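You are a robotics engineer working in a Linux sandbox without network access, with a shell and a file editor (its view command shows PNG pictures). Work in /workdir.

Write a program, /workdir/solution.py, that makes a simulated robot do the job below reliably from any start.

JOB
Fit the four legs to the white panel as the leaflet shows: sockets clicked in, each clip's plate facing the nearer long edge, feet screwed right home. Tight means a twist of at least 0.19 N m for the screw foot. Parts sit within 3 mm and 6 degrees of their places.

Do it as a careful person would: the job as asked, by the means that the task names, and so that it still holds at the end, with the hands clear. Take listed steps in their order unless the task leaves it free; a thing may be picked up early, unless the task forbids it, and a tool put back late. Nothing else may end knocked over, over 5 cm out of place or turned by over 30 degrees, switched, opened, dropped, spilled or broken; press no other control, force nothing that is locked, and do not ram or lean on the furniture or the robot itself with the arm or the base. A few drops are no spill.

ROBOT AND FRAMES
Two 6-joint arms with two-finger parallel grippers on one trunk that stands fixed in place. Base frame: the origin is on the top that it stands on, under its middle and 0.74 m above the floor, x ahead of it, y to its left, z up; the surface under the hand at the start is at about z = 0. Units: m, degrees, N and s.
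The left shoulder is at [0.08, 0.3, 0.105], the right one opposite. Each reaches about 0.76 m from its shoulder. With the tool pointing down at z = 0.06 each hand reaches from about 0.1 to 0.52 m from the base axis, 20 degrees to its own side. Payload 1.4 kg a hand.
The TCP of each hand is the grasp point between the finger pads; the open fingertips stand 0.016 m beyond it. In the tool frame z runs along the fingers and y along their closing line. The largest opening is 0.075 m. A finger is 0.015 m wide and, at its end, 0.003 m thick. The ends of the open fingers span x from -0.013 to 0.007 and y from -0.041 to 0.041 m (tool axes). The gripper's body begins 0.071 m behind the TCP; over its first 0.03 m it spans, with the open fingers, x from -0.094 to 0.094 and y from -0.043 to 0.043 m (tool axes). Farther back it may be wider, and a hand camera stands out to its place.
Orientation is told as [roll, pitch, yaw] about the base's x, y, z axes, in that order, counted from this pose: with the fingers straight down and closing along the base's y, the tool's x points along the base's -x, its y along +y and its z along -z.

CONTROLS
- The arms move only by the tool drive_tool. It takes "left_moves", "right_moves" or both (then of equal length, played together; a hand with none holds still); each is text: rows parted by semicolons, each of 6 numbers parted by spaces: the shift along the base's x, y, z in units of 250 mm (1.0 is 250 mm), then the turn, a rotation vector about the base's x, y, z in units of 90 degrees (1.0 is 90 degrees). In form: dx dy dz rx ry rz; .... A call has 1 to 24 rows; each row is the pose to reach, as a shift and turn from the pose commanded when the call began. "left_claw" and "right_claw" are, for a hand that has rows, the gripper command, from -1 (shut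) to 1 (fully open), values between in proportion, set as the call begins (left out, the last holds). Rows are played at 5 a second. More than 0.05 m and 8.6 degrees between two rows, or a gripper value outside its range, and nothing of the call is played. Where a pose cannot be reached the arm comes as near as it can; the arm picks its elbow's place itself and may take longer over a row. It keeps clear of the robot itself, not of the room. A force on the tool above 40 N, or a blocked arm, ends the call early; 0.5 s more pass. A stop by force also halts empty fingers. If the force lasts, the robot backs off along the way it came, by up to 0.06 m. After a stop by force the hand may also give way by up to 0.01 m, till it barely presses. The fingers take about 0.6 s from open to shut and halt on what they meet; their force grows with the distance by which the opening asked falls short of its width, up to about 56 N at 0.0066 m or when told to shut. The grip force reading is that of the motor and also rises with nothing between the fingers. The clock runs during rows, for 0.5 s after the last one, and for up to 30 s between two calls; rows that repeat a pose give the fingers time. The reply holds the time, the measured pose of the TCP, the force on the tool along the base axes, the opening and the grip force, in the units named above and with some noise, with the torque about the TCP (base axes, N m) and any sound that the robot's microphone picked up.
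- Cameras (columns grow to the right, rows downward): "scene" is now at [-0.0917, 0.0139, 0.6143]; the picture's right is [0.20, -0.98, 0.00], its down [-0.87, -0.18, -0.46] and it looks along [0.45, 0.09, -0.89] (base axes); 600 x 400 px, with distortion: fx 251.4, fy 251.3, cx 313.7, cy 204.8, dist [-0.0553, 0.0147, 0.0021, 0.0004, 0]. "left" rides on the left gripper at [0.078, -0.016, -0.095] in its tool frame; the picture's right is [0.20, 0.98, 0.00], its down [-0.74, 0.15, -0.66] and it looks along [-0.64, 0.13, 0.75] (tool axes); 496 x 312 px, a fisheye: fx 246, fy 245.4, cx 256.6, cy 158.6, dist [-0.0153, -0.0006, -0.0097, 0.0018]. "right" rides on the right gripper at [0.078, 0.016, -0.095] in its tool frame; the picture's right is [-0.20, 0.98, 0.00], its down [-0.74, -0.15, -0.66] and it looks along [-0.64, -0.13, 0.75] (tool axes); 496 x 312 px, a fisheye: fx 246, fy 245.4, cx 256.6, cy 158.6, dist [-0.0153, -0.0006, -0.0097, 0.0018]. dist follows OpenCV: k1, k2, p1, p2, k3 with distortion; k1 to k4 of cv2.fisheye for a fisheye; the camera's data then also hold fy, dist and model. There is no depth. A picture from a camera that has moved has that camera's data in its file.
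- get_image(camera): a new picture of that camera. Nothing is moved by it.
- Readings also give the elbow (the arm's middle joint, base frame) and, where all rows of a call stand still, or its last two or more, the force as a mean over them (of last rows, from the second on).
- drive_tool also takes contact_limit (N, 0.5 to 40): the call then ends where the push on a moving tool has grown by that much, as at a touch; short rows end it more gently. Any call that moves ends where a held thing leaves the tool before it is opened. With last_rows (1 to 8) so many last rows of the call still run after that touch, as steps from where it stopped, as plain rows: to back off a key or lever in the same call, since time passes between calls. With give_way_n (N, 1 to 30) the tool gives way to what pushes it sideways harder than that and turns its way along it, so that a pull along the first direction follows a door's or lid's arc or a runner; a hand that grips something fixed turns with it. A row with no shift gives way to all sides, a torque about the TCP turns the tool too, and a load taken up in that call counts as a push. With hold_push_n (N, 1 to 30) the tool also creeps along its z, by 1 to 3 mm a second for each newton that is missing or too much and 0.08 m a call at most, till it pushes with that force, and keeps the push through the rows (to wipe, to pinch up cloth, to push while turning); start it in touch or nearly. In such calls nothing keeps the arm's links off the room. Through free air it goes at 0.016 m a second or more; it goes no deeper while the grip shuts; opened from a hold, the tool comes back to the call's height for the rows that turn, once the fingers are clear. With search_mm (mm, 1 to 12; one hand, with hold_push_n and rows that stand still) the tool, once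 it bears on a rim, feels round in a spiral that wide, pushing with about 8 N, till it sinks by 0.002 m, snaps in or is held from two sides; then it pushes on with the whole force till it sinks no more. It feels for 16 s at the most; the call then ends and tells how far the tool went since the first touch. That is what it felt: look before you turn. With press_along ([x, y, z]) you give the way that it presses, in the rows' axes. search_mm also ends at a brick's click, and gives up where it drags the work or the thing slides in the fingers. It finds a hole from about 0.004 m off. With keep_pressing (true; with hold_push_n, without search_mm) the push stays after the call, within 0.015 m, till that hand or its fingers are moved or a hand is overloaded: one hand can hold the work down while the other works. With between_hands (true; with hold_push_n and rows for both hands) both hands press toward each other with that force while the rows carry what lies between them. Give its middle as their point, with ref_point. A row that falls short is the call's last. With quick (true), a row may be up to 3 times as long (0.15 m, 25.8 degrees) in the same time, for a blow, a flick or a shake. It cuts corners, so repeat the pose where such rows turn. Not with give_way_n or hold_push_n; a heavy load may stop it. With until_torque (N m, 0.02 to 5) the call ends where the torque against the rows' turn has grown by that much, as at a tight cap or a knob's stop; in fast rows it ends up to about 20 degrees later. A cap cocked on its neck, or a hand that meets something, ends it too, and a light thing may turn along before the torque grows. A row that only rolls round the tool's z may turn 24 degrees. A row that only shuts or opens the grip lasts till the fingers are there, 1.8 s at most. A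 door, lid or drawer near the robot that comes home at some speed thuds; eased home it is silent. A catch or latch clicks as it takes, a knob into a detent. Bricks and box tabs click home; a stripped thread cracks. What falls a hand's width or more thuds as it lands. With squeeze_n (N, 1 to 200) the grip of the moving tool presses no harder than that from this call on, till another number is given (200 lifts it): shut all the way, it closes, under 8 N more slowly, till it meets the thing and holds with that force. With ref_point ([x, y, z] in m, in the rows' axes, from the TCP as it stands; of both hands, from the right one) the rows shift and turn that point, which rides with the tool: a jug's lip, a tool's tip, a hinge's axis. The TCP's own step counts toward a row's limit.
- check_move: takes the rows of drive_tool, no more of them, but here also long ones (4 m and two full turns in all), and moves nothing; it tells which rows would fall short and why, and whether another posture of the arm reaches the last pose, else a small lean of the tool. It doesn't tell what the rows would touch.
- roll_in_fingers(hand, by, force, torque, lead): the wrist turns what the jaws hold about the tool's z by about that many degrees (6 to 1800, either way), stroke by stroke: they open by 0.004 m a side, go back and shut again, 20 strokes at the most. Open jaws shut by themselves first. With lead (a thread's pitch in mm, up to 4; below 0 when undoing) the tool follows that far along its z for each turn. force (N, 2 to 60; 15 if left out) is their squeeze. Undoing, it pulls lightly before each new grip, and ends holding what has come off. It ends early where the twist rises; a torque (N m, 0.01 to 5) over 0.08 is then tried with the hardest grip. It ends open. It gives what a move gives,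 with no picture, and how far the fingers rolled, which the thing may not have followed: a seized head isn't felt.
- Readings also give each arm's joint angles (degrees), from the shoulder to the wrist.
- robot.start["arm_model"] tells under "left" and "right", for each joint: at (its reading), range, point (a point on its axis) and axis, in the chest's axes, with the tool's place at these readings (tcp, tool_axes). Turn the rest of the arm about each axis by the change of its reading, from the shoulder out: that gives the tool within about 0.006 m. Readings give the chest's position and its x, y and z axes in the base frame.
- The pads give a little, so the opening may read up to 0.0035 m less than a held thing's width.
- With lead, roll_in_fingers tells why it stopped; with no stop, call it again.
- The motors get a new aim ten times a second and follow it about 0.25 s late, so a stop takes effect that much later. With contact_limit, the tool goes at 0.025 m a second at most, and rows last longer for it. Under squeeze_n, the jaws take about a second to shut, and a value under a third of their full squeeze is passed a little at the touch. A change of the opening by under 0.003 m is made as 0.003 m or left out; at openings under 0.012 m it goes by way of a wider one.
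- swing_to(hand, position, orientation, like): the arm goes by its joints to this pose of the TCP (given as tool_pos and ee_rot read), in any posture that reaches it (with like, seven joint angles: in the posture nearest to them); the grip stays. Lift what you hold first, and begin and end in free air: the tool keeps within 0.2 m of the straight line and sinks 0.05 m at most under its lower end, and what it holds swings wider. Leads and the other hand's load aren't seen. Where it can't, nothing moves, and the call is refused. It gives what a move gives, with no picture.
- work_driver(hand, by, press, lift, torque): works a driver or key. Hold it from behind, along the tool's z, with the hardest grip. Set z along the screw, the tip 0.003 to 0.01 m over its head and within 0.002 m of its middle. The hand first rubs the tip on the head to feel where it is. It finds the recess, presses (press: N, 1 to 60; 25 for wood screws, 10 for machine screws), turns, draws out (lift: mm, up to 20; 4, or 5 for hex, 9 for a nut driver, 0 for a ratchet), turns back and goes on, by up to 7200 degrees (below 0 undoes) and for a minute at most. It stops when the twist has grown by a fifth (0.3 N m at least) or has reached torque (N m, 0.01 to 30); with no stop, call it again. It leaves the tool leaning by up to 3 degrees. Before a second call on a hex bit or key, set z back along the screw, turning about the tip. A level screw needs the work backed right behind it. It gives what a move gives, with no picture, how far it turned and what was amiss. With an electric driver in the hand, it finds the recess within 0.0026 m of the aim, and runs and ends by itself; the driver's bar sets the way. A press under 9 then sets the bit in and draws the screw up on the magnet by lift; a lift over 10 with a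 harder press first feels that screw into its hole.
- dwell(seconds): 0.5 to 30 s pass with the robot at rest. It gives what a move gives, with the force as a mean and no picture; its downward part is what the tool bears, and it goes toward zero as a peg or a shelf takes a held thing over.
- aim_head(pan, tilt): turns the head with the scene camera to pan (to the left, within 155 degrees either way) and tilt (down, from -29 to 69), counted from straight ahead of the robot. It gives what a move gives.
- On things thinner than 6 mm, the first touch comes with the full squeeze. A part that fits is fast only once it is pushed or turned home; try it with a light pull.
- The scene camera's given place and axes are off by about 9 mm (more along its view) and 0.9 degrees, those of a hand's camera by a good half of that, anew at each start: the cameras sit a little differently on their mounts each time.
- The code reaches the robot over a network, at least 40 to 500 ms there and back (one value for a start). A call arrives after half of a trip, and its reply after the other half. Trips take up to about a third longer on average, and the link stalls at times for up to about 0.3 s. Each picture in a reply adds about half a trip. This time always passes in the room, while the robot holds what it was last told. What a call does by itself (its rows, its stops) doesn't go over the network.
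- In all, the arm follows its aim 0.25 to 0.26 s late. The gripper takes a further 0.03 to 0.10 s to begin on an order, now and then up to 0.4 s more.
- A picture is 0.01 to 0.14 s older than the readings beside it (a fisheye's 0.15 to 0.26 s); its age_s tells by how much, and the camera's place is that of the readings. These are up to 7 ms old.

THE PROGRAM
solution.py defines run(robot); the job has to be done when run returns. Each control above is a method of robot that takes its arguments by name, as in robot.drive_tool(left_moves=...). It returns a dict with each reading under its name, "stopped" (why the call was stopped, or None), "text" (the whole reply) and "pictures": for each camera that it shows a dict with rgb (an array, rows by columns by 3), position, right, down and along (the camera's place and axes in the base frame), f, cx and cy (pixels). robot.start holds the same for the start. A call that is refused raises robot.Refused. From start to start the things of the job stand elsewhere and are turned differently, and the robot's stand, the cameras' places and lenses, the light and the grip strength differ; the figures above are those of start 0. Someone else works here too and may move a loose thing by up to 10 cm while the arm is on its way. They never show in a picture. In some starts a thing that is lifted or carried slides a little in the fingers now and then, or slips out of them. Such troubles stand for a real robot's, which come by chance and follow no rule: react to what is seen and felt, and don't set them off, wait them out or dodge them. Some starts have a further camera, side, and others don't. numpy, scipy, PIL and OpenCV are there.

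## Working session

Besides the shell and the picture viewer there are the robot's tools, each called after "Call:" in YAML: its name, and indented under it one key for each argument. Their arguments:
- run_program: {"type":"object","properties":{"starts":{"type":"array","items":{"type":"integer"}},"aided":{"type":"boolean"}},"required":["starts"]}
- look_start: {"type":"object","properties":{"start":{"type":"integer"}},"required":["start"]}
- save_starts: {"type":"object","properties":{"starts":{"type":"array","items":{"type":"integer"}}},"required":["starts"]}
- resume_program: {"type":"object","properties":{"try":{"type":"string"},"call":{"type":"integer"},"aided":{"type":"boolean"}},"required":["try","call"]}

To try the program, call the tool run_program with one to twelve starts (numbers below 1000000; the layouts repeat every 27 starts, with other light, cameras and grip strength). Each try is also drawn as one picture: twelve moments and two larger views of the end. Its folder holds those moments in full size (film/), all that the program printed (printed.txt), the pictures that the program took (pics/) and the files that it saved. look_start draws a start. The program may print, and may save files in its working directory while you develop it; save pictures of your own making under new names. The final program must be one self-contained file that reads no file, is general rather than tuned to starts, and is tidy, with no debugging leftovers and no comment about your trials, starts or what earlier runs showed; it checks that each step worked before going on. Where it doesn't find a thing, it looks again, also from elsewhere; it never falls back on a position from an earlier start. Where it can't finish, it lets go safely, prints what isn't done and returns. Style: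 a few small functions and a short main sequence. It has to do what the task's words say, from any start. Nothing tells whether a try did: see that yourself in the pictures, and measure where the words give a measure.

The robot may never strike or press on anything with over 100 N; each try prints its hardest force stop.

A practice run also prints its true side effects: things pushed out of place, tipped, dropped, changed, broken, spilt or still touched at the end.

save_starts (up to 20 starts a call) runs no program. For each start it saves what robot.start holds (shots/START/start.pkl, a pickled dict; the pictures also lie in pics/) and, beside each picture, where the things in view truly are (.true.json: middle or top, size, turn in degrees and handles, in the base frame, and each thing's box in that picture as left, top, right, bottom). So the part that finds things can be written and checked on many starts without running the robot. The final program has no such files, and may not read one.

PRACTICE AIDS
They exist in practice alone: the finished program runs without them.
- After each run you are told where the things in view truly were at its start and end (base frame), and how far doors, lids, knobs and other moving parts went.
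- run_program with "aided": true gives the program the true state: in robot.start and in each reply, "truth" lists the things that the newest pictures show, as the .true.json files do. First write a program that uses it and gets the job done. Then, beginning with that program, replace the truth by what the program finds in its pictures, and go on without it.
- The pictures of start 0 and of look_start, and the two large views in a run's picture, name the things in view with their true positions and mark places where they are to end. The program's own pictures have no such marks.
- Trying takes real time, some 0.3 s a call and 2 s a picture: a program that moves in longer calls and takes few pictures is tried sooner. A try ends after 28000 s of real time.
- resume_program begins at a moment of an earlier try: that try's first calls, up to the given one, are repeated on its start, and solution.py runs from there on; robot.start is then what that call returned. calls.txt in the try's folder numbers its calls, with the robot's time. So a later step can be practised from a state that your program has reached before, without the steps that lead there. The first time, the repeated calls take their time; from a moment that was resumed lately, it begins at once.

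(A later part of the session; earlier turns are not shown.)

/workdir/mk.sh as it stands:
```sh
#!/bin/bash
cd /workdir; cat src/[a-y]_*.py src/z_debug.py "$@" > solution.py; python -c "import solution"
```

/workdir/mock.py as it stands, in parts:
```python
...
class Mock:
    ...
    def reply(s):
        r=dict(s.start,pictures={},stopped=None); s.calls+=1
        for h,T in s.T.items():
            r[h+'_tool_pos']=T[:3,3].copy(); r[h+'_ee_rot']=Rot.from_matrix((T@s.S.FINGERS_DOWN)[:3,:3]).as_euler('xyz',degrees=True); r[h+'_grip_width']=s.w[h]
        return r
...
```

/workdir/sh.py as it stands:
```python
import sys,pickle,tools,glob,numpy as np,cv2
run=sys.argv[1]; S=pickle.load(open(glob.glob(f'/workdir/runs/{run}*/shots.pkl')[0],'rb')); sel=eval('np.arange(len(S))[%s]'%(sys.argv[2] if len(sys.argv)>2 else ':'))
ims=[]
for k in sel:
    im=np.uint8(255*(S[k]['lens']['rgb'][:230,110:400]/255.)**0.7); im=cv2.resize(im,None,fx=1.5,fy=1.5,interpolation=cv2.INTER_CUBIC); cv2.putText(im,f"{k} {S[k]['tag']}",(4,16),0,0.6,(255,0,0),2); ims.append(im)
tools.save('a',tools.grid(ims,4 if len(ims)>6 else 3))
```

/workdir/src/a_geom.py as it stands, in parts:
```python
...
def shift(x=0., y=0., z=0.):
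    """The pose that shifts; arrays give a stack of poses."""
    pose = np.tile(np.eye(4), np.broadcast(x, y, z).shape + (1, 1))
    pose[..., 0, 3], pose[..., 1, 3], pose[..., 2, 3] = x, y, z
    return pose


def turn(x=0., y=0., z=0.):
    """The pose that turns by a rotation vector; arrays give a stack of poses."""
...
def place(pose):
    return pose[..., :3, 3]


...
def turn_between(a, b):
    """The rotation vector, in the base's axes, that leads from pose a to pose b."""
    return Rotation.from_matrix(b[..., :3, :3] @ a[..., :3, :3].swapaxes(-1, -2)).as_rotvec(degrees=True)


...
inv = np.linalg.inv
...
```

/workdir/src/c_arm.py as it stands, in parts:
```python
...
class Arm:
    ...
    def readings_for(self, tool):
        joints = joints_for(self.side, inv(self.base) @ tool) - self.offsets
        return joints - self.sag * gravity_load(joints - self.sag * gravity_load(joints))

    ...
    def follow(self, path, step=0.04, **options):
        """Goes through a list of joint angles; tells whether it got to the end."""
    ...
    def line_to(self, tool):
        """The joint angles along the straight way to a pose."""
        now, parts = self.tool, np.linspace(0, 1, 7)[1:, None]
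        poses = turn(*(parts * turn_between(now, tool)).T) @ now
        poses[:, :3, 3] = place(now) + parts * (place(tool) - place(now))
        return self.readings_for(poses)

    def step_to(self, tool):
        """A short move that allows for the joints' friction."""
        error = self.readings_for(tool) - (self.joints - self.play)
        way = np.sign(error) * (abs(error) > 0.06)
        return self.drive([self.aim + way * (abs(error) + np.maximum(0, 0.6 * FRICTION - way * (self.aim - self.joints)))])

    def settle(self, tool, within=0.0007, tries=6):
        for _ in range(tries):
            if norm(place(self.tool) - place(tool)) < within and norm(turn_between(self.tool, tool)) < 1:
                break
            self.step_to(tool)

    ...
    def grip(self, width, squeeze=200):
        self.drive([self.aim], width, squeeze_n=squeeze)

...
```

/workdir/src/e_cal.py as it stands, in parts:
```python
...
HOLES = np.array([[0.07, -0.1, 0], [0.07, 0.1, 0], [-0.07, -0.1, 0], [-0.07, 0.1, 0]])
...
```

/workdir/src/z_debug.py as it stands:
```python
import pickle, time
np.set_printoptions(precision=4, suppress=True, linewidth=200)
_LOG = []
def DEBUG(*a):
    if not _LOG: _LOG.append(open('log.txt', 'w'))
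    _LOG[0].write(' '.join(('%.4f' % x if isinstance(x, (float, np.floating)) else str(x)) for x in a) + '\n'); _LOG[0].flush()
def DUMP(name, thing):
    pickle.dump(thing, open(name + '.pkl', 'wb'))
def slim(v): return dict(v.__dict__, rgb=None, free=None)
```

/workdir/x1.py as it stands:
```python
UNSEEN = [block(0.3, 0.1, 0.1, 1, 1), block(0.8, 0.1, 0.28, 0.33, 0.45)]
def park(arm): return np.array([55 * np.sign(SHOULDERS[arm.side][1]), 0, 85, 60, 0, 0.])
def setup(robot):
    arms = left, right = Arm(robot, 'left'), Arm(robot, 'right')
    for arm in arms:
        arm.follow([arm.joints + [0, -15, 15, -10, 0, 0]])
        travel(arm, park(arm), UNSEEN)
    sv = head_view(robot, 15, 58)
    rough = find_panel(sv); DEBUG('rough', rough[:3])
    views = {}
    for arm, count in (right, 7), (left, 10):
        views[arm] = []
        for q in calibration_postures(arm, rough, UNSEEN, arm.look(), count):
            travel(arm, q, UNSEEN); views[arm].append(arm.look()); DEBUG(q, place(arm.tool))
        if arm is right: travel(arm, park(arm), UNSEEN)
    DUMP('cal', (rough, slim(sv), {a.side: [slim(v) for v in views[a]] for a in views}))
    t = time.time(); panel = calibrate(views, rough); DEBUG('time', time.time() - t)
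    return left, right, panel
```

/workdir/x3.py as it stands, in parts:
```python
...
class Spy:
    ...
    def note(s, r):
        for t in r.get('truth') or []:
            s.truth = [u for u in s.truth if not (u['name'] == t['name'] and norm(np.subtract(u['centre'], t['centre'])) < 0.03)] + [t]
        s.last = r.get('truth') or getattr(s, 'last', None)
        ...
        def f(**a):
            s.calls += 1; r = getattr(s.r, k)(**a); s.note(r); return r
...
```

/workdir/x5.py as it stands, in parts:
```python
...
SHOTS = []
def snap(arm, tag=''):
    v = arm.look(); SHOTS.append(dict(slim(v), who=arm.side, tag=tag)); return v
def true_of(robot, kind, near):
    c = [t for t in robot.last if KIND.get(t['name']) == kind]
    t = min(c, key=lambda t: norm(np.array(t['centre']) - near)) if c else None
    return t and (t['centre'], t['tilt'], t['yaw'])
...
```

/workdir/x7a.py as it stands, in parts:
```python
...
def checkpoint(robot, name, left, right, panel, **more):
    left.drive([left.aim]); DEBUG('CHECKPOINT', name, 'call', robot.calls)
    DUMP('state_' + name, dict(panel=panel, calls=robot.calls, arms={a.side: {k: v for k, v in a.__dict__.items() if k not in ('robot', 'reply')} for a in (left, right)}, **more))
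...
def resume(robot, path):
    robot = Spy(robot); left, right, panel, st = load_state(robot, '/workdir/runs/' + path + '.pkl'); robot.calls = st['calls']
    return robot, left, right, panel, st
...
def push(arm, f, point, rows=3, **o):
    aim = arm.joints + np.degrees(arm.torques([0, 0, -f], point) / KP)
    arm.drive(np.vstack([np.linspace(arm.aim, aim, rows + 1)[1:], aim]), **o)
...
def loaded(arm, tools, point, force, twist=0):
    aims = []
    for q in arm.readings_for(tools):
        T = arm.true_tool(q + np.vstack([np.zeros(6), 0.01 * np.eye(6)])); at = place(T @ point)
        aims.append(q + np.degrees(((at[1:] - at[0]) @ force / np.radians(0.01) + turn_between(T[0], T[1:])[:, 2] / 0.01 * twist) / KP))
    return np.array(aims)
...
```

```bash
cd /workdir && cat > x8.py <<'E'
def run(robot):
    robot, left, right, panel, st = resume(robot, '016_start12/state_s7'); arm = left; tool = st['tool']; held = st['held']
    socket = panel @ shift(*HOLES[1]) @ shift(z=-0.0125); tube = socket @ shift(z=0.0175); target = tube @ shift(z=0.095 - 0.024)
    try:
        base = shift(*place(tube)); h = 0.002
        G = inv(base) @ shift(z=h) @ tool; cap = inv(G) @ shift(z=0.105)
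        def T(a, tilt=0): return base @ shift(x=0.016 * np.sign(tilt)) @ turn(y=tilt) @ shift(x=-0.016 * np.sign(tilt)) @ turn(z=a) @ G
        def report():
            snap(arm, 'turned'); f, t, s = [true_of(robot, k, place(target)) for k in ('foot', 'tube', 'socket')]; DEBUG('   ', f, t, s, (f[2] - t[2]) % 360)
        def go(a, tilt, W):
            arm.follow(loaded(arm, T(a, tilt)[None], cap, W), step=0.015); r = arm.reply
            return np.r_[(r['left_torque'] + np.cross(place(arm.tool) - place(arm.tool @ cap), arm.force)), arm.force, (place(arm.tool @ cap) - place(base) - [0, 0, 0.105]) * 1000, turn_between(T(a), arm.tool)]
        def regrip(a0):
            arm.grip(0.066); arm.follow(arm.readings_for(np.array([T(a) for a in np.linspace(a0, 24, 6)]))); arm.settle(T(24), 0.001, 3); arm.grip(0)
        regrip(60)
        for tilt in -1, -2, -3, -4, -5, -6, -7:
            DEBUG('tilt', tilt, go(24, tilt, [0, 0, -6]).round(2)); report()
        for tilt in -4, -2, 0: go(24, tilt, [0, 0, -3])
        regrip(24)
        for F, L, tilt in (25, 4, -4), (25, 7, -5), (25, 10, -5):
            W = [-L, 0, -F]
            for part in 0.33, 0.66, 1: go(24, tilt * part, [0, 0, -6])
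            DEBUG('load', F, L, tilt, go(24, tilt, W).round(2)); report()
            for a in 16, 8, 0, -8, -16, -24: DEBUG('  a', a, go(a, tilt, W).round(2), arm.reply['stopped'] or '', arm.reply['text'].count('heard'))
            report()
            for part in 1, 0.5, 0: go(-24, tilt * part, [0, 0, -6])
            go(-24, 0, [0, 0, 0]); regrip(-24); report()
    finally: DUMP('shots', SHOTS)
E
./mk.sh x1.py x3.py x5.py x7a.py x8.py
```

```text
(no output)
```

Call:
resume_program:
  try: "016_start12"
  call: 420
  aided: true

```text
start 12: the program ran to its end; ended at 672 s after 109 calls; force stops 0; side effects: legs foot0 is still touched; picture: runs/018_start12/film.png
truly, at the start (base frame, m): leg tube middle [0.449, 0.416, 0.048], turned -33.0 degrees; plinth clip middle [0.259, 0.005, 0.035], turned -90.0 degrees; plinth clip middle [0.286, -0.074, 0.039], turned -51.0 degrees; leg tube middle [0.201, 0.629, 0.048], turned 20.0 degrees; plinth clip middle [0.365, -0.084, 0.035], turned 99.0 degrees; leg tube middle [0.014, 0.474, 0.048], turned -21.0 degrees; plinth clip middle [0.259, -0.22, 0.035], turned -90.0 degrees; leg socket middle [0.265, 0.495, 0.034], turned -90.0 degrees; screw foot middle [0.142, 0.07, 0.019], turned 170.0 degrees; leg socket middle [0.414, 0.542, 0.022], turned 130.0 degrees; screw foot middle [0.437, 0.036, 0.019], turned 38.0 degrees; leg socket middle [0.265, 0.645, 0.034], turned -90.0 degrees; screw foot middle [0.172, -0.235, 0.019], turned -4.0 degrees; leg socket middle [0.363, 0.727, 0.034], turned 23.0 degrees; screw foot middle [0.402, -0.272, 0.02], turned 138.0 degrees; leaflet middle [0.608, 0.209, 0.133], turned -84.0 degrees
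truly, at the end (base frame, m): leg tube middle [0.449, 0.416, 0.048], turned -33.0 degrees; plinth clip middle [0.259, 0.005, 0.035], turned -90.0 degrees; leg tube middle [0.403, 0.349, 0.073], turned -112.0 degrees; plinth clip middle [0.286, -0.074, 0.039], turned -51.0 degrees; leg tube middle [0.201, 0.629, 0.048], turned 20.0 degrees; plinth clip middle [0.365, -0.084, 0.035], turned 99.0 degrees; leg tube middle [0.014, 0.474, 0.048], turned -21.0 degrees; plinth clip middle [0.259, -0.22, 0.035], turned -90.0 degrees; leg socket middle [0.404, 0.35, 0.028], turned -87.0 degrees; screw foot middle [0.401, 0.348, 0.117], turned 148.0 degrees; leg socket middle [0.414, 0.542, 0.022], turned 130.0 degrees; screw foot middle [0.437, 0.036, 0.019], turned 38.0 degrees; leg socket middle [0.265, 0.645, 0.034], turned -90.0 degrees; screw foot middle [0.172, -0.235, 0.019], turned -4.0 degrees; leg socket middle [0.363, 0.727, 0.034], turned 23.0 degrees; screw foot middle [0.402, -0.272, 0.02], turned 138.0 degrees
```

```bash
cd /workdir && cat runs/018_start12/log.txt | cut -c1-180
```

```text
tilt -1 [ 0.    0.16 -0.    1.4   1.    8.3  -1.42 -0.28 -0.31 -0.1  -0.48 -0.11]
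    ([0.404, 0.351, 0.115], 1, -71.0) ([0.405, 0.351, 0.071], 1, 10.0) ([0.405, 0.35, 0.026], 0, -72.0) 279.0000
tilt -2 [ 0.02  0.08  0.02  0.    0.6   8.5  -3.67 -0.58  0.01  0.02 -1.58 -0.1 ]
    ([0.402, 0.351, 0.115], 2, -71.0) ([0.404, 0.35, 0.071], 2, 10.0) ([0.405, 0.35, 0.026], 0, -72.0) 279.0000
tilt -3 [ 0.05  0.15 -0.02  2.2  -0.7   7.9  -4.61 -0.31 -0.02  0.05 -2.34 -0.03]
    ([0.401, 0.351, 0.115], 3, -71.0) ([0.403, 0.35, 0.071], 3, 10.0) ([0.405, 0.35, 0.026], 0, -72.0) 279.0000
tilt -4 [-0.    0.49  0.03  3.1   0.6   8.5  -6.31 -0.45  0.22  0.22 -3.52 -0.03]
    ([0.4, 0.351, 0.115], 4, -71.0) ([0.403, 0.35, 0.071], 4, 10.0) ([0.405, 0.35, 0.026], 0, -72.0) 279.0000
tilt -5 [ 0.03  0.45  0.04  3.3  -0.9   7.2  -8.7  -0.37  0.6   0.28 -4.77  0.03]
    ([0.398, 0.351, 0.116], 5, -71.0) ([0.401, 0.35, 0.072], 5, 10.0) ([0.405, 0.35, 0.027], 2, -72.0) 279.0000
tilt -6 [ 0.04  0.48 -0.01  2.8   0.3   9.3  -9.84 -0.51  0.74  0.36 -5.43  0.03]
    ([0.397, 0.351, 0.116], 5, -71.0) ([0.401, 0.35, 0.072], 5, 10.0) ([0.404, 0.35, 0.027], 2, -72.0) 279.0000
tilt -7 [  0.05   0.43   0.03   2.6   -0.9    6.5  -11.81  -0.24   0.97   0.3   -6.5    0.  ]
    ([0.395, 0.351, 0.116], 6, -71.0) ([0.4, 0.35, 0.072], 6, 10.0) ([0.404, 0.35, 0.027], 3, -72.0) 279.0000
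load 25 4 -4 [  0.05  -0.2   -0.02   3.4    0.2   22.   -12.6   -0.64  -7.58  -0.07  -1.77  -0.07]
    ([0.398, 0.351, 0.116], 4, -71.0) ([0.401, 0.35, 0.072], 4, 10.0) ([0.404, 0.35, 0.027], 3, -72.0) 279.0000
  a 16 [  0.09  -0.18   0.16   3.9   -1.    22.4  -12.69  -0.8   -7.79  -0.37  -1.7    1.33]  0
  a 8 [  0.02  -0.23   0.15   4.     0.2   21.7  -12.91  -0.55  -7.83  -0.47  -1.76   1.25]  0
  a 0 [  0.08  -0.18   0.14   4.5   -1.    21.4  -12.73  -1.57  -7.89  -0.05  -1.76   1.6 ]  0
  a -8 [  0.08  -0.21   0.14   3.2   -1.    22.3  -12.81  -1.36  -7.83  -0.3   -1.84   1.59]  0
  a -16 [  0.02  -0.19   0.13   2.4   -0.8   22.9  -12.9   -0.75  -8.06  -0.29  -2.07   1.49]  0
  a -24 [  0.08  -0.23   0.13   2.8    0.1   21.5  -12.69  -0.84  -8.    -0.2   -1.88   1.62]  0
    ([0.398, 0.35, 0.116], 4, -118.0) ([0.401, 0.35, 0.072], 4, -34.0) ([0.404, 0.35, 0.027], 2, -74.0) 276.0000
    ([0.405, 0.351, 0.116], 0, -119.0) ([0.405, 0.35, 0.072], 0, -35.0) ([0.405, 0.35, 0.027], 1, -74.0) 276.0000
load 25 7 -5 [  0.05  -0.2   -0.01   7.4   -0.7   22.6  -15.6   -0.75  -8.32  -0.38  -2.62  -0.15]
    ([0.397, 0.351, 0.116], 5, -119.0) ([0.401, 0.35, 0.072], 5, -35.0) ([0.404, 0.35, 0.027], 2, -74.0) 276.0000
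  a 16 [  0.08  -0.27   0.26   7.5   -0.1   21.3  -15.65  -1.95  -9.47  -0.31  -2.24   1.75]  0
  a 8 [  0.13  -0.13   0.25   7.5   -1.2   21.4  -15.96  -1.17  -9.49  -0.36  -2.36   1.82]  0
  a 0 [  0.1   -0.22   0.18   7.2   -1.    21.4  -16.18  -1.2   -9.58  -0.43  -2.26   2.31]  0
  a -8 [  0.1   -0.33   0.18   5.5   -1.    21.7  -16.25  -1.08  -9.61  -0.26  -2.27   1.98]  0
  a -16 [  0.06  -0.44   0.13   5.8   -0.9   21.2  -16.58  -0.69  -9.7   -0.22  -2.47   1.62]  0
  a -24 [  0.02  -0.28   0.21   5.    -0.2   21.3  -16.71  -0.73  -9.75  -0.14  -2.52   2.29]  0
    ([0.396, 0.35, 0.116], 5, -166.0) ([0.401, 0.35, 0.072], 5, -67.0) ([0.404, 0.35, 0.027], 3, -77.0) 261.0000
    ([0.406, 0.35, 0.116], 1, -166.0) ([0.405, 0.35, 0.072], 1, -67.0) ([0.405, 0.35, 0.027], 1, -78.0) 261.0000
load 25 10 -5 [  0.04  -0.55   0.05   9.3    0.1   19.6  -16.35  -1.64 -10.4   -0.41  -2.27   0.02]
    ([0.397, 0.35, 0.116], 5, -166.0) ([0.401, 0.35, 0.072], 5, -67.0) ([0.404, 0.35, 0.027], 2, -78.0) 261.0000
  a 16 [  0.04  -0.27   0.31  10.7   -0.9   22.8  -17.18  -2.25  -9.59  -0.74  -2.25   2.31]  0
  a 8 [  0.03  -0.41   0.22   8.6   -1.1   22.1  -18.6   -2.1  -10.56  -0.85  -2.12   1.88]  0
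  a 0 [ -0.1   -0.39   0.22   7.5   -0.5   22.7  -19.26  -2.5  -10.68  -0.82  -1.85   2.81]  0
  a -8 [ -0.06  -0.34   0.18   7.8   -0.8   22.8  -19.65  -1.46 -10.46  -0.78  -1.71   2.51]  0
  a -16 [ -0.01  -0.38   0.24   6.8   -1.2   23.   -20.6   -1.33 -10.18  -0.56  -1.66   2.48]  0
  a -24 [  0.01  -0.37   0.26   7.    -0.1   22.3  -22.46  -0.45 -10.09  -0.57  -1.33   3.05]  0
    ([0.392, 0.35, 0.116], 8, 149.0) ([0.398, 0.35, 0.073], 8, -111.0) ([0.404, 0.35, 0.028], 5, -87.0) 260.0000
    ([0.401, 0.348, 0.117], 2, 148.0) ([0.403, 0.349, 0.073], 2, -112.0) ([0.404, 0.35, 0.028], 3, -87.0) 260.0000
```

```bash
cd /workdir && cat > x8.py <<'E'
def run(robot):
    robot, left, right, panel, st = resume(robot, '013_start12/state_clip'); arm = left; tool = st['tool']; held = st['held']; truth = st['truth']
    socket = panel @ shift(*HOLES[1]) @ shift(z=-0.0125); tube = socket @ shift(z=0.0175); target = socket @ shift(z=0.04)
    try:
        def report(tag):
            snap(arm, tag); DEBUG('   ', tag, *[true_of(robot, k, place(target)) for k in ('clip', 'tube')])
        for dx in 0, -1, 1, -2:
            arm.step_to(shift(dx / 1000, 0, 0.079) @ tool); arm.settle(shift(dx / 1000, 0, 0.077) @ tool, 0.0004); note(arm, 'over', tool)
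            for h in 75, 73, 71, 69, 66:
                arm.step_to(shift(dx / 1000, 0, h / 1000) @ tool); note(arm, 'down %d' % h, tool)
                if arm.force[2] > 4: break
            report('try')
            if place(arm.tool)[2] - place(tool)[2] < 0.069: break
        for h in 60, 50, 40, 30, 20, 12, 6, 3, 0, -3:
            arm.step_to(shift(dx / 1000, 0, h / 1000) @ tool); note(arm, 'down %d' % h, tool)
            if arm.force[2] > 6: break
        report('low')
        push(arm, 0, place(arm.tool @ held)); arm.grip(0.062); report('open')
        T = arm.tool
        for h in 0.004, 0.012: arm.step_to(shift(z=h) @ T)
        arm.follow(arm.line_to(shift(z=0.095) @ T), step=0.02); report('away')
        checkpoint(robot, 'clip', left, right, panel, truth=truth)
    finally: DUMP('shots', SHOTS)
E
./mk.sh x1.py x3.py x5.py x7a.py x8.py
```

```text
(no output)
```

Call:
resume_program:
  try: "013_start12"
  call: 228
  aided: true

```text
start 12: the program ran to its end; ended at 310 s after 36 calls; force stops 0; side effects: none; picture: runs/019_start12/film.png
truly, at the start (base frame, m): leg tube middle [0.449, 0.416, 0.048], turned -33.0 degrees; plinth clip middle [0.259, 0.005, 0.035], turned -90.0 degrees; plinth clip middle [0.286, -0.074, 0.039], turned -51.0 degrees; leg tube middle [0.201, 0.629, 0.048], turned 20.0 degrees; plinth clip middle [0.365, -0.084, 0.035], turned 99.0 degrees; leg tube middle [0.014, 0.474, 0.048], turned -21.0 degrees; plinth clip middle [0.259, -0.22, 0.035], turned -90.0 degrees; leg socket middle [0.265, 0.495, 0.034], turned -90.0 degrees; screw foot middle [0.142, 0.07, 0.019], turned 170.0 degrees; leg socket middle [0.414, 0.542, 0.022], turned 130.0 degrees; screw foot middle [0.437, 0.036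, 0.019], turned 38.0 degrees; leg socket middle [0.265, 0.645, 0.034], turned -90.0 degrees; screw foot middle [0.172, -0.235, 0.019], turned -4.0 degrees; leg socket middle [0.363, 0.727, 0.034], turned 23.0 degrees; screw foot middle [0.402, -0.272, 0.02], turned 138.0 degrees; leaflet middle [0.608, 0.209, 0.133], turned -84.0 degrees
truly, at the end (base frame, m): leg tube middle [0.449, 0.416, 0.048], turned -33.0 degrees; plinth clip middle [0.399, 0.35, 0.055], turned -90.0 degrees; leg tube middle [0.405, 0.35, 0.071], turned -11.0 degrees; plinth clip middle [0.286, -0.074, 0.039], turned -51.0 degrees; leg tube middle [0.201, 0.629, 0.048], turned 20.0 degrees; plinth clip middle [0.365, -0.084, 0.035], turned 99.0 degrees; leg tube middle [0.014, 0.474, 0.048], turned -21.0 degrees; plinth clip middle [0.259, -0.22, 0.035], turned -90.0 degrees; leg socket middle [0.405, 0.35, 0.026], turned -71.0 degrees; screw foot middle [0.142, 0.07, 0.019], turned 170.0 degrees; leg socket middle [0.414, 0.542, 0.022], turned 130.0 degrees; screw foot middle [0.437, 0.036, 0.019], turned 38.0 degrees; screw foot middle [0.172, -0.235, 0.019], turned -4.0 degrees; leg socket middle [0.363, 0.727, 0.034], turned 23.0 degrees; screw foot middle [0.402, -0.272, 0.02], turned 138.0 degrees; leaflet middle [0.608, 0.209, 0.133], turned -84.0 degrees
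```

```bash
cd /workdir && cat runs/019_start12/log.txt | cut -c1-180; python sh.py 019
```

```text
over t 281.8000 [ 0.9 -0.4 76.3] [-0.2  0.2 -0.3] F [-1.0, -0.1, -0.8] M [0.0, 0.0, -0.03] w 40.3 g 23.8000 
down 75 t 282.8000 [ 0.7 -0.  72.7] [-0.   0.2 -0.2] F [3.2, 1.0, 0.7] M [0.02, 0.03, -0.01] w 40.3 g 24.0000 
down 73 t 283.8000 [-0.   0.4 72.6] [-0.1  0.3 -0.1] F [1.6, -0.4, 0.4] M [0.02, 0.01, 0.01] w 40.3 g 23.5000 
down 71 t 284.8000 [-0.3  0.3 70.7] [-0.  -0.1  0.1] F [1.7, 0.2, 0.9] M [0.03, 0.04, -0.04] w 40.3 g 23.6000 
down 69 t 285.8000 [ 0.7  0.3 69.6] [ 0.2 -0.2  0. ] F [0.9, -0.8, 0.9] M [-0.02, 0.03, -0.01] w 40.3 g 24.0000 
down 66 t 286.7000 [-0.1  0.1 66.9] [ 0.2 -0.   0. ] F [0.5, -0.1, 0.4] M [0.01, 0.06, -0.03] w 40.3 g 23.0000 
    try ([0.398, 0.35, 0.122], 2, -90.0) ([0.405, 0.35, 0.071], 0, -11.0)
down 60 t 289.1000 [ 0.4 -0.9 61.6] [-0.2 -0.  -0.1] F [1.2, 0.5, 0.9] M [-0.04, 0.03, 0.03] w 40.3 g 23.5000 
down 50 t 290.1000 [-0.1 -0.3 49.1] [ 0.   0.1 -0.1] F [1.5, 0.8, 2.4] M [0.04, 0.05, -0.02] w 40.3 g 24.1000 
down 40 t 291.3000 [-0.1 -0.3 38.9] [-0.   0.1 -0. ] F [-1.8, -0.3, 0.6] M [0.0, -0.03, -0.03] w 40.3 g 23.3000 
down 30 t 292.2000 [-0.3 -0.  29.4] [-0.   0.1  0. ] F [0.5, 0.7, 0.3] M [0.01, 0.06, 0.02] w 40.3 g 23.7000 
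down 20 t 293.3000 [ 0.   0.  20.7] [-0.   0.2  0. ] F [0.7, 0.3, 1.2] M [0.0, -0.01, -0.03] w 40.3 g 23.9000 
down 12 t 294.3000 [-0.8  0.1 10.8] [ 0.  -0.1  0.1] F [-1.0, -0.7, 0.9] M [-0.02, 0.03, 0.01] w 40.3 g 23.6000 
down 6 t 295.2000 [0.  0.2 6.1] [0.  0.1 0.1] F [1.4, 0.4, 0.5] M [0.01, 0.04, 0.01] w 40.3 g 23.4000 
down 3 t 296.2000 [-0.2  0.2  3.7] [0.  0.1 0.1] F [-0.2, -0.6, -0.4] M [-0.01, 0.01, 0.0] w 40.3 g 23.9000 
down 0 t 297.2000 [0.4 0.2 0.2] [ 0.  -0.2  0. ] F [0.1, 0.3, 3.2] M [-0.03, -0.04, -0.01] w 40.3 g 23.8000 
down -3 t 298.2000 [0.7 0.3 0. ] [ 0.1 -0.3  0.1] F [1.0, 0.2, 6.1] M [-0.05, -0.04, -0.01] w 40.3 g 23.6000 
    low ([0.399, 0.35, 0.055], 1, -90.0) ([0.405, 0.35, 0.071], 0, -11.0)
    open ([0.399, 0.35, 0.055], 0, -90.0) ([0.405, 0.35, 0.071], 0, -11.0)
    away ([0.399, 0.35, 0.055], 0, -90.0) ([0.405, 0.35, 0.071], 0, -11.0)
CHECKPOINT clip call 264
```

View /workdir/v/a.png

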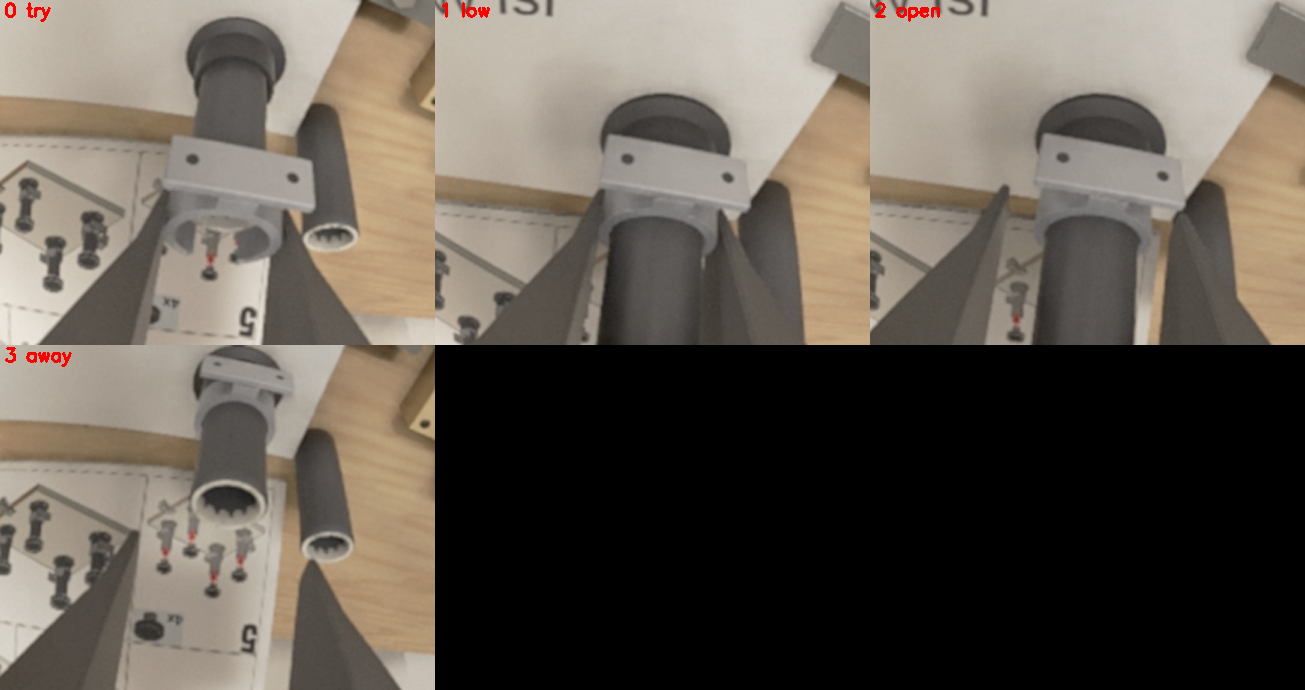

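```bash
cd /workdir; ls; wc -l src/*; cat mk.sh; cat src/a_geom.py src/b_view.py
```

```text
an1.py
bot0.py
cal1.py
cal2.py
cal3.py
cal4.py
cal5.py
cal6.py
cal7.py
cal8.py
cal9.py
cal_0.pkl
cal_26.pkl
cal_8.pkl
ed.py
exp1.py
exp2.py
exp3.py
geo1.py
kin0.py
lib0.py
mk.sh
mock.py
off.py
old
pics
runs
sh.py
shots
solution.py
src
start0
t1.py
t2.py
t3.py
t4.py
t5.py
t6.py
t7.py
t8.py
t9.py
tip1.py
tools.py
v
x1.py
x2.py
x3.py
x4.py
x5.py
x6.py
x7.py
x7a.py
x8.py
  110 src/a_geom.py
   67 src/b_view.py
  137 src/c_arm.py
   87 src/d_room.py
  154 src/e_cal.py
  133 src/f_parts.py
   71 src/g_grasp.py
    9 src/z_debug.py
  768 total
#!/bin/bash
cd /workdir; cat src/[a-y]_*.py src/z_debug.py "$@" > solution.py; python -c "import solution"
"""Fits four legs (socket, tube, plinth clip and screw foot) to the white panel."""
import cv2
import numpy as np
from scipy import ndimage
from scipy.spatial.transform import Rotation


class Failed(Exception):
    """A step that could not be done."""


# ---------------------------------------------------------------- poses (4 x 4, metres and degrees)

def shift(x=0., y=0., z=0.):
    """The pose that shifts; arrays give a stack of poses."""
    pose = np.tile(np.eye(4), np.broadcast(x, y, z).shape + (1, 1))
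    pose[..., 0, 3], pose[..., 1, 3], pose[..., 2, 3] = x, y, z
    return pose


def turn(x=0., y=0., z=0.):
    """The pose that turns by a rotation vector; arrays give a stack of poses."""
    vector = np.stack(np.broadcast_arrays(x, y, z), -1)
    pose = np.tile(np.eye(4), vector.shape[:-1] + (1, 1))
    matrices = Rotation.from_rotvec(vector.reshape(-1, 3), degrees=True).as_matrix()
    pose[..., :3, :3] = matrices.reshape(vector.shape[:-1] + (3, 3))
    return pose


def place(pose):
    return pose[..., :3, 3]


def apply(pose, points):
    return np.asarray(points) @ pose[..., :3, :3].swapaxes(-1, -2) + pose[..., None, :3, 3]


def turn_between(a, b):
    """The rotation vector, in the base's axes, that leads from pose a to pose b."""
    return Rotation.from_matrix(b[..., :3, :3] @ a[..., :3, :3].swapaxes(-1, -2)).as_rotvec(degrees=True)


def norm(vectors):
    return np.linalg.norm(vectors, axis=-1)


def circle(radius, z=0., count=24, start=0, end=360):
    angles = np.radians(np.linspace(start, end, count, endpoint=False))
    return np.stack(np.broadcast_arrays(radius * np.cos(angles), radius * np.sin(angles), z), -1)


def lattice(*axes):
    return np.stack(np.meshgrid(*axes, indexing='ij'), -1).reshape(-1, len(axes))


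def solve(residuals, x, rounds=4):
    """Gauss-Newton that discounts outliers. Unknowns and residuals are in units of their expected size."""
    for _ in range(rounds):
        r = residuals(x)
        slopes = np.array([(residuals(x + step) - r) / 1e-3 for step in 1e-3 * np.eye(len(x))])
        weighted = slopes / (1 + (r / 2) ** 2)
        x = x - np.linalg.solve(weighted @ slopes.T + np.eye(len(x)), weighted @ r + x)
    return x


inv = np.linalg.inv

# ---------------------------------------------------------------- the arms' geometry

FINGERS_DOWN = turn(y=180)
SHOULDERS = {'left': np.array([0.06, 0.3, 0.105]), 'right': np.array([0.06, -0.3, 0.105])}
JOINT_RANGE = np.array([[-146, -88, 2, -88, -88, -118], [146, 118, 175, 88, 88, 118]])
LINKS = [shift(x=0.02), shift(z=0.264), shift(-0.06, 0, 0.245), shift(z=0.074), shift(), shift(0.044, 0, 0.1663)]


def link_poses(side, joints):
    """The poses at the ends of the six links; the last is the tool's."""
    pose, poses = shift(*SHOULDERS[side]), []
    for angle, axis, link in zip(np.moveaxis(joints, -1, 0), 'zyyyxz', LINKS):
        pose = pose @ turn(**{axis: angle}) @ link
        poses.append(pose)
    return poses


def tool_at(side, joints):
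    return link_poses(side, joints)[-1]


def joints_for(side, tool):
    """The joint angles for a pose of the tool, or nan where the arm is too short."""
    x, y, z = np.moveaxis(place(tool @ inv(LINKS[-1])) - SHOULDERS[side], -1, 0)
    swing = np.degrees(np.arctan2(y, x))
    wrist = (turn(z=-swing) @ tool)[..., :3, :3]
    pitch = np.arctan2(wrist[..., 0, 2], wrist[..., 2, 2]) % (2 * np.pi)
    x, z = np.hypot(x, y) - 0.02 - 0.074 * np.sin(pitch), z - 0.074 * np.cos(pitch)
    upper, lower = 0.264, np.hypot(0.06, 0.245)
    cosine = (x * x + z * z - upper ** 2 - lower ** 2) / (2 * upper * lower)
    bend = np.arccos(np.where(abs(cosine) <= 1, cosine, np.nan))
    shoulder = np.arctan2(x, z) - np.arctan2(lower * np.sin(bend), upper + lower * np.cos(bend))
    elbow = bend + np.arctan2(0.06, 0.245)
    return np.degrees(np.stack([np.radians(swing), shoulder, elbow, pitch - shoulder - elbow,
                                -np.arcsin(wrist[..., 1, 2].clip(-1, 1)),
                                np.arctan2(wrist[..., 1, 0], wrist[..., 1, 1])], -1))


def joint_room(joints):
    """Degrees left to the nearest end of a joint's range."""
    return np.nan_to_num(np.minimum(joints - JOINT_RANGE[0], JOINT_RANGE[1] - joints).min(-1), nan=-99)


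# ---------------------------------------------------------------- pictures

RED, BLUE = 0, 2


def sample(image, pixels):
    return ndimage.map_coordinates(image, [pixels[..., 1], pixels[..., 0]], order=1, mode='nearest')


def given_pose(picture):
    pose = shift(*picture['position'])
    pose[:3, :3] = np.transpose([picture['right'], picture['down'], picture['along']])
    return pose


class View:
    """A picture with its lens, its pose and a map of the pixels that show the room."""

    def __init__(self, picture, pose):
        self.lens, self.pose = picture, pose
        self.rgb = cv2.GaussianBlur(picture['rgb'].astype(np.float32), (0, 0), 0.7)
        rows, columns = np.indices(self.rgb.shape[:2])
        self.free = np.zeros(rows.shape, np.uint8)
        self.free[3:-3, 3:-3] = 1
        if picture['model'] == 'fisheye':
            self.free[np.hypot(columns - picture['cx'], rows - picture['cy']) > 1.03 * picture['f']] = 0

    def project(self, points, pose=None):
        x, y, z = np.moveaxis(apply(inv(self.pose if pose is None else pose), points), -1, 0)
        k, radius = self.lens['dist'], np.hypot(x, y) + 1e-9
        if self.lens['model'] == 'fisheye':
            angle = np.minimum(np.arctan2(radius, z), 1.4)
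            scale = angle * np.polyval([k[3], k[2], k[1], k[0], 1], angle ** 2) / radius
            x, y = x * scale, y * scale
        else:
            z = np.maximum(z, radius / 5)
            x, y, r2 = x / z, y / z, (radius / z) ** 2
            scale = np.polyval([k[4], k[1], k[0], 1], r2) + 2 * (k[2] * y + k[3] * x)
            x, y = x * scale + k[3] * r2, y * scale + k[2] * r2
        return np.stack([self.lens['cx'] + self.lens['f'] * x, self.lens['cy'] + self.lens['fy'] * y], -1)

    def shows(self, pixels):
        return sample(self.free, pixels) > 0

    def hide(self, points, margin=3):
        """Rules out the pixels of a convex body."""
        hull = cv2.convexHull(np.int32(self.project(points).round()))
        cv2.fillConvexPoly(self.free, hull, 0)
        cv2.polylines(self.free, [hull], True, 0, 2 * margin)

    def edges(self, points, outwards, along, reach, channel):
        """Seeks a rise in brightness across an outline: gives the pixels, their normals and the rise."""
        pixels = self.project(points)
        tangents = self.project(points + 1e-4 * along) - pixels
        normals = tangents[:, ::-1] * [1, -1] / (norm(tangents)[:, None] + 1e-12)
        normals *= np.sign(((self.project(points + 1e-4 * outwards) - pixels) * normals).sum(1))[:, None]
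        steps = np.arange(-reach - 1, reach + 1.1, 0.5)
        profile = sample(self.rgb[..., channel], pixels[:, None] + steps[:, None] * normals[:, None])
        rises = profile[:, 2:] - profile[:, :-2]
        best = rises[:, 1:-1].argmax(1) + 1
        before, peak, after = (rises[np.arange(len(best)), best + k] for k in (-1, 0, 1))
        offsets = steps[best + 1] + 0.25 * np.clip((before - after) / (before - 2 * peak + after - 1e-6), -2, 2)
        found = pixels + offsets[:, None] * normals
        sure = self.shows(pixels) & self.shows(found) & (peak >= np.maximum(before, after))
        return found, normals, peak * sure
```

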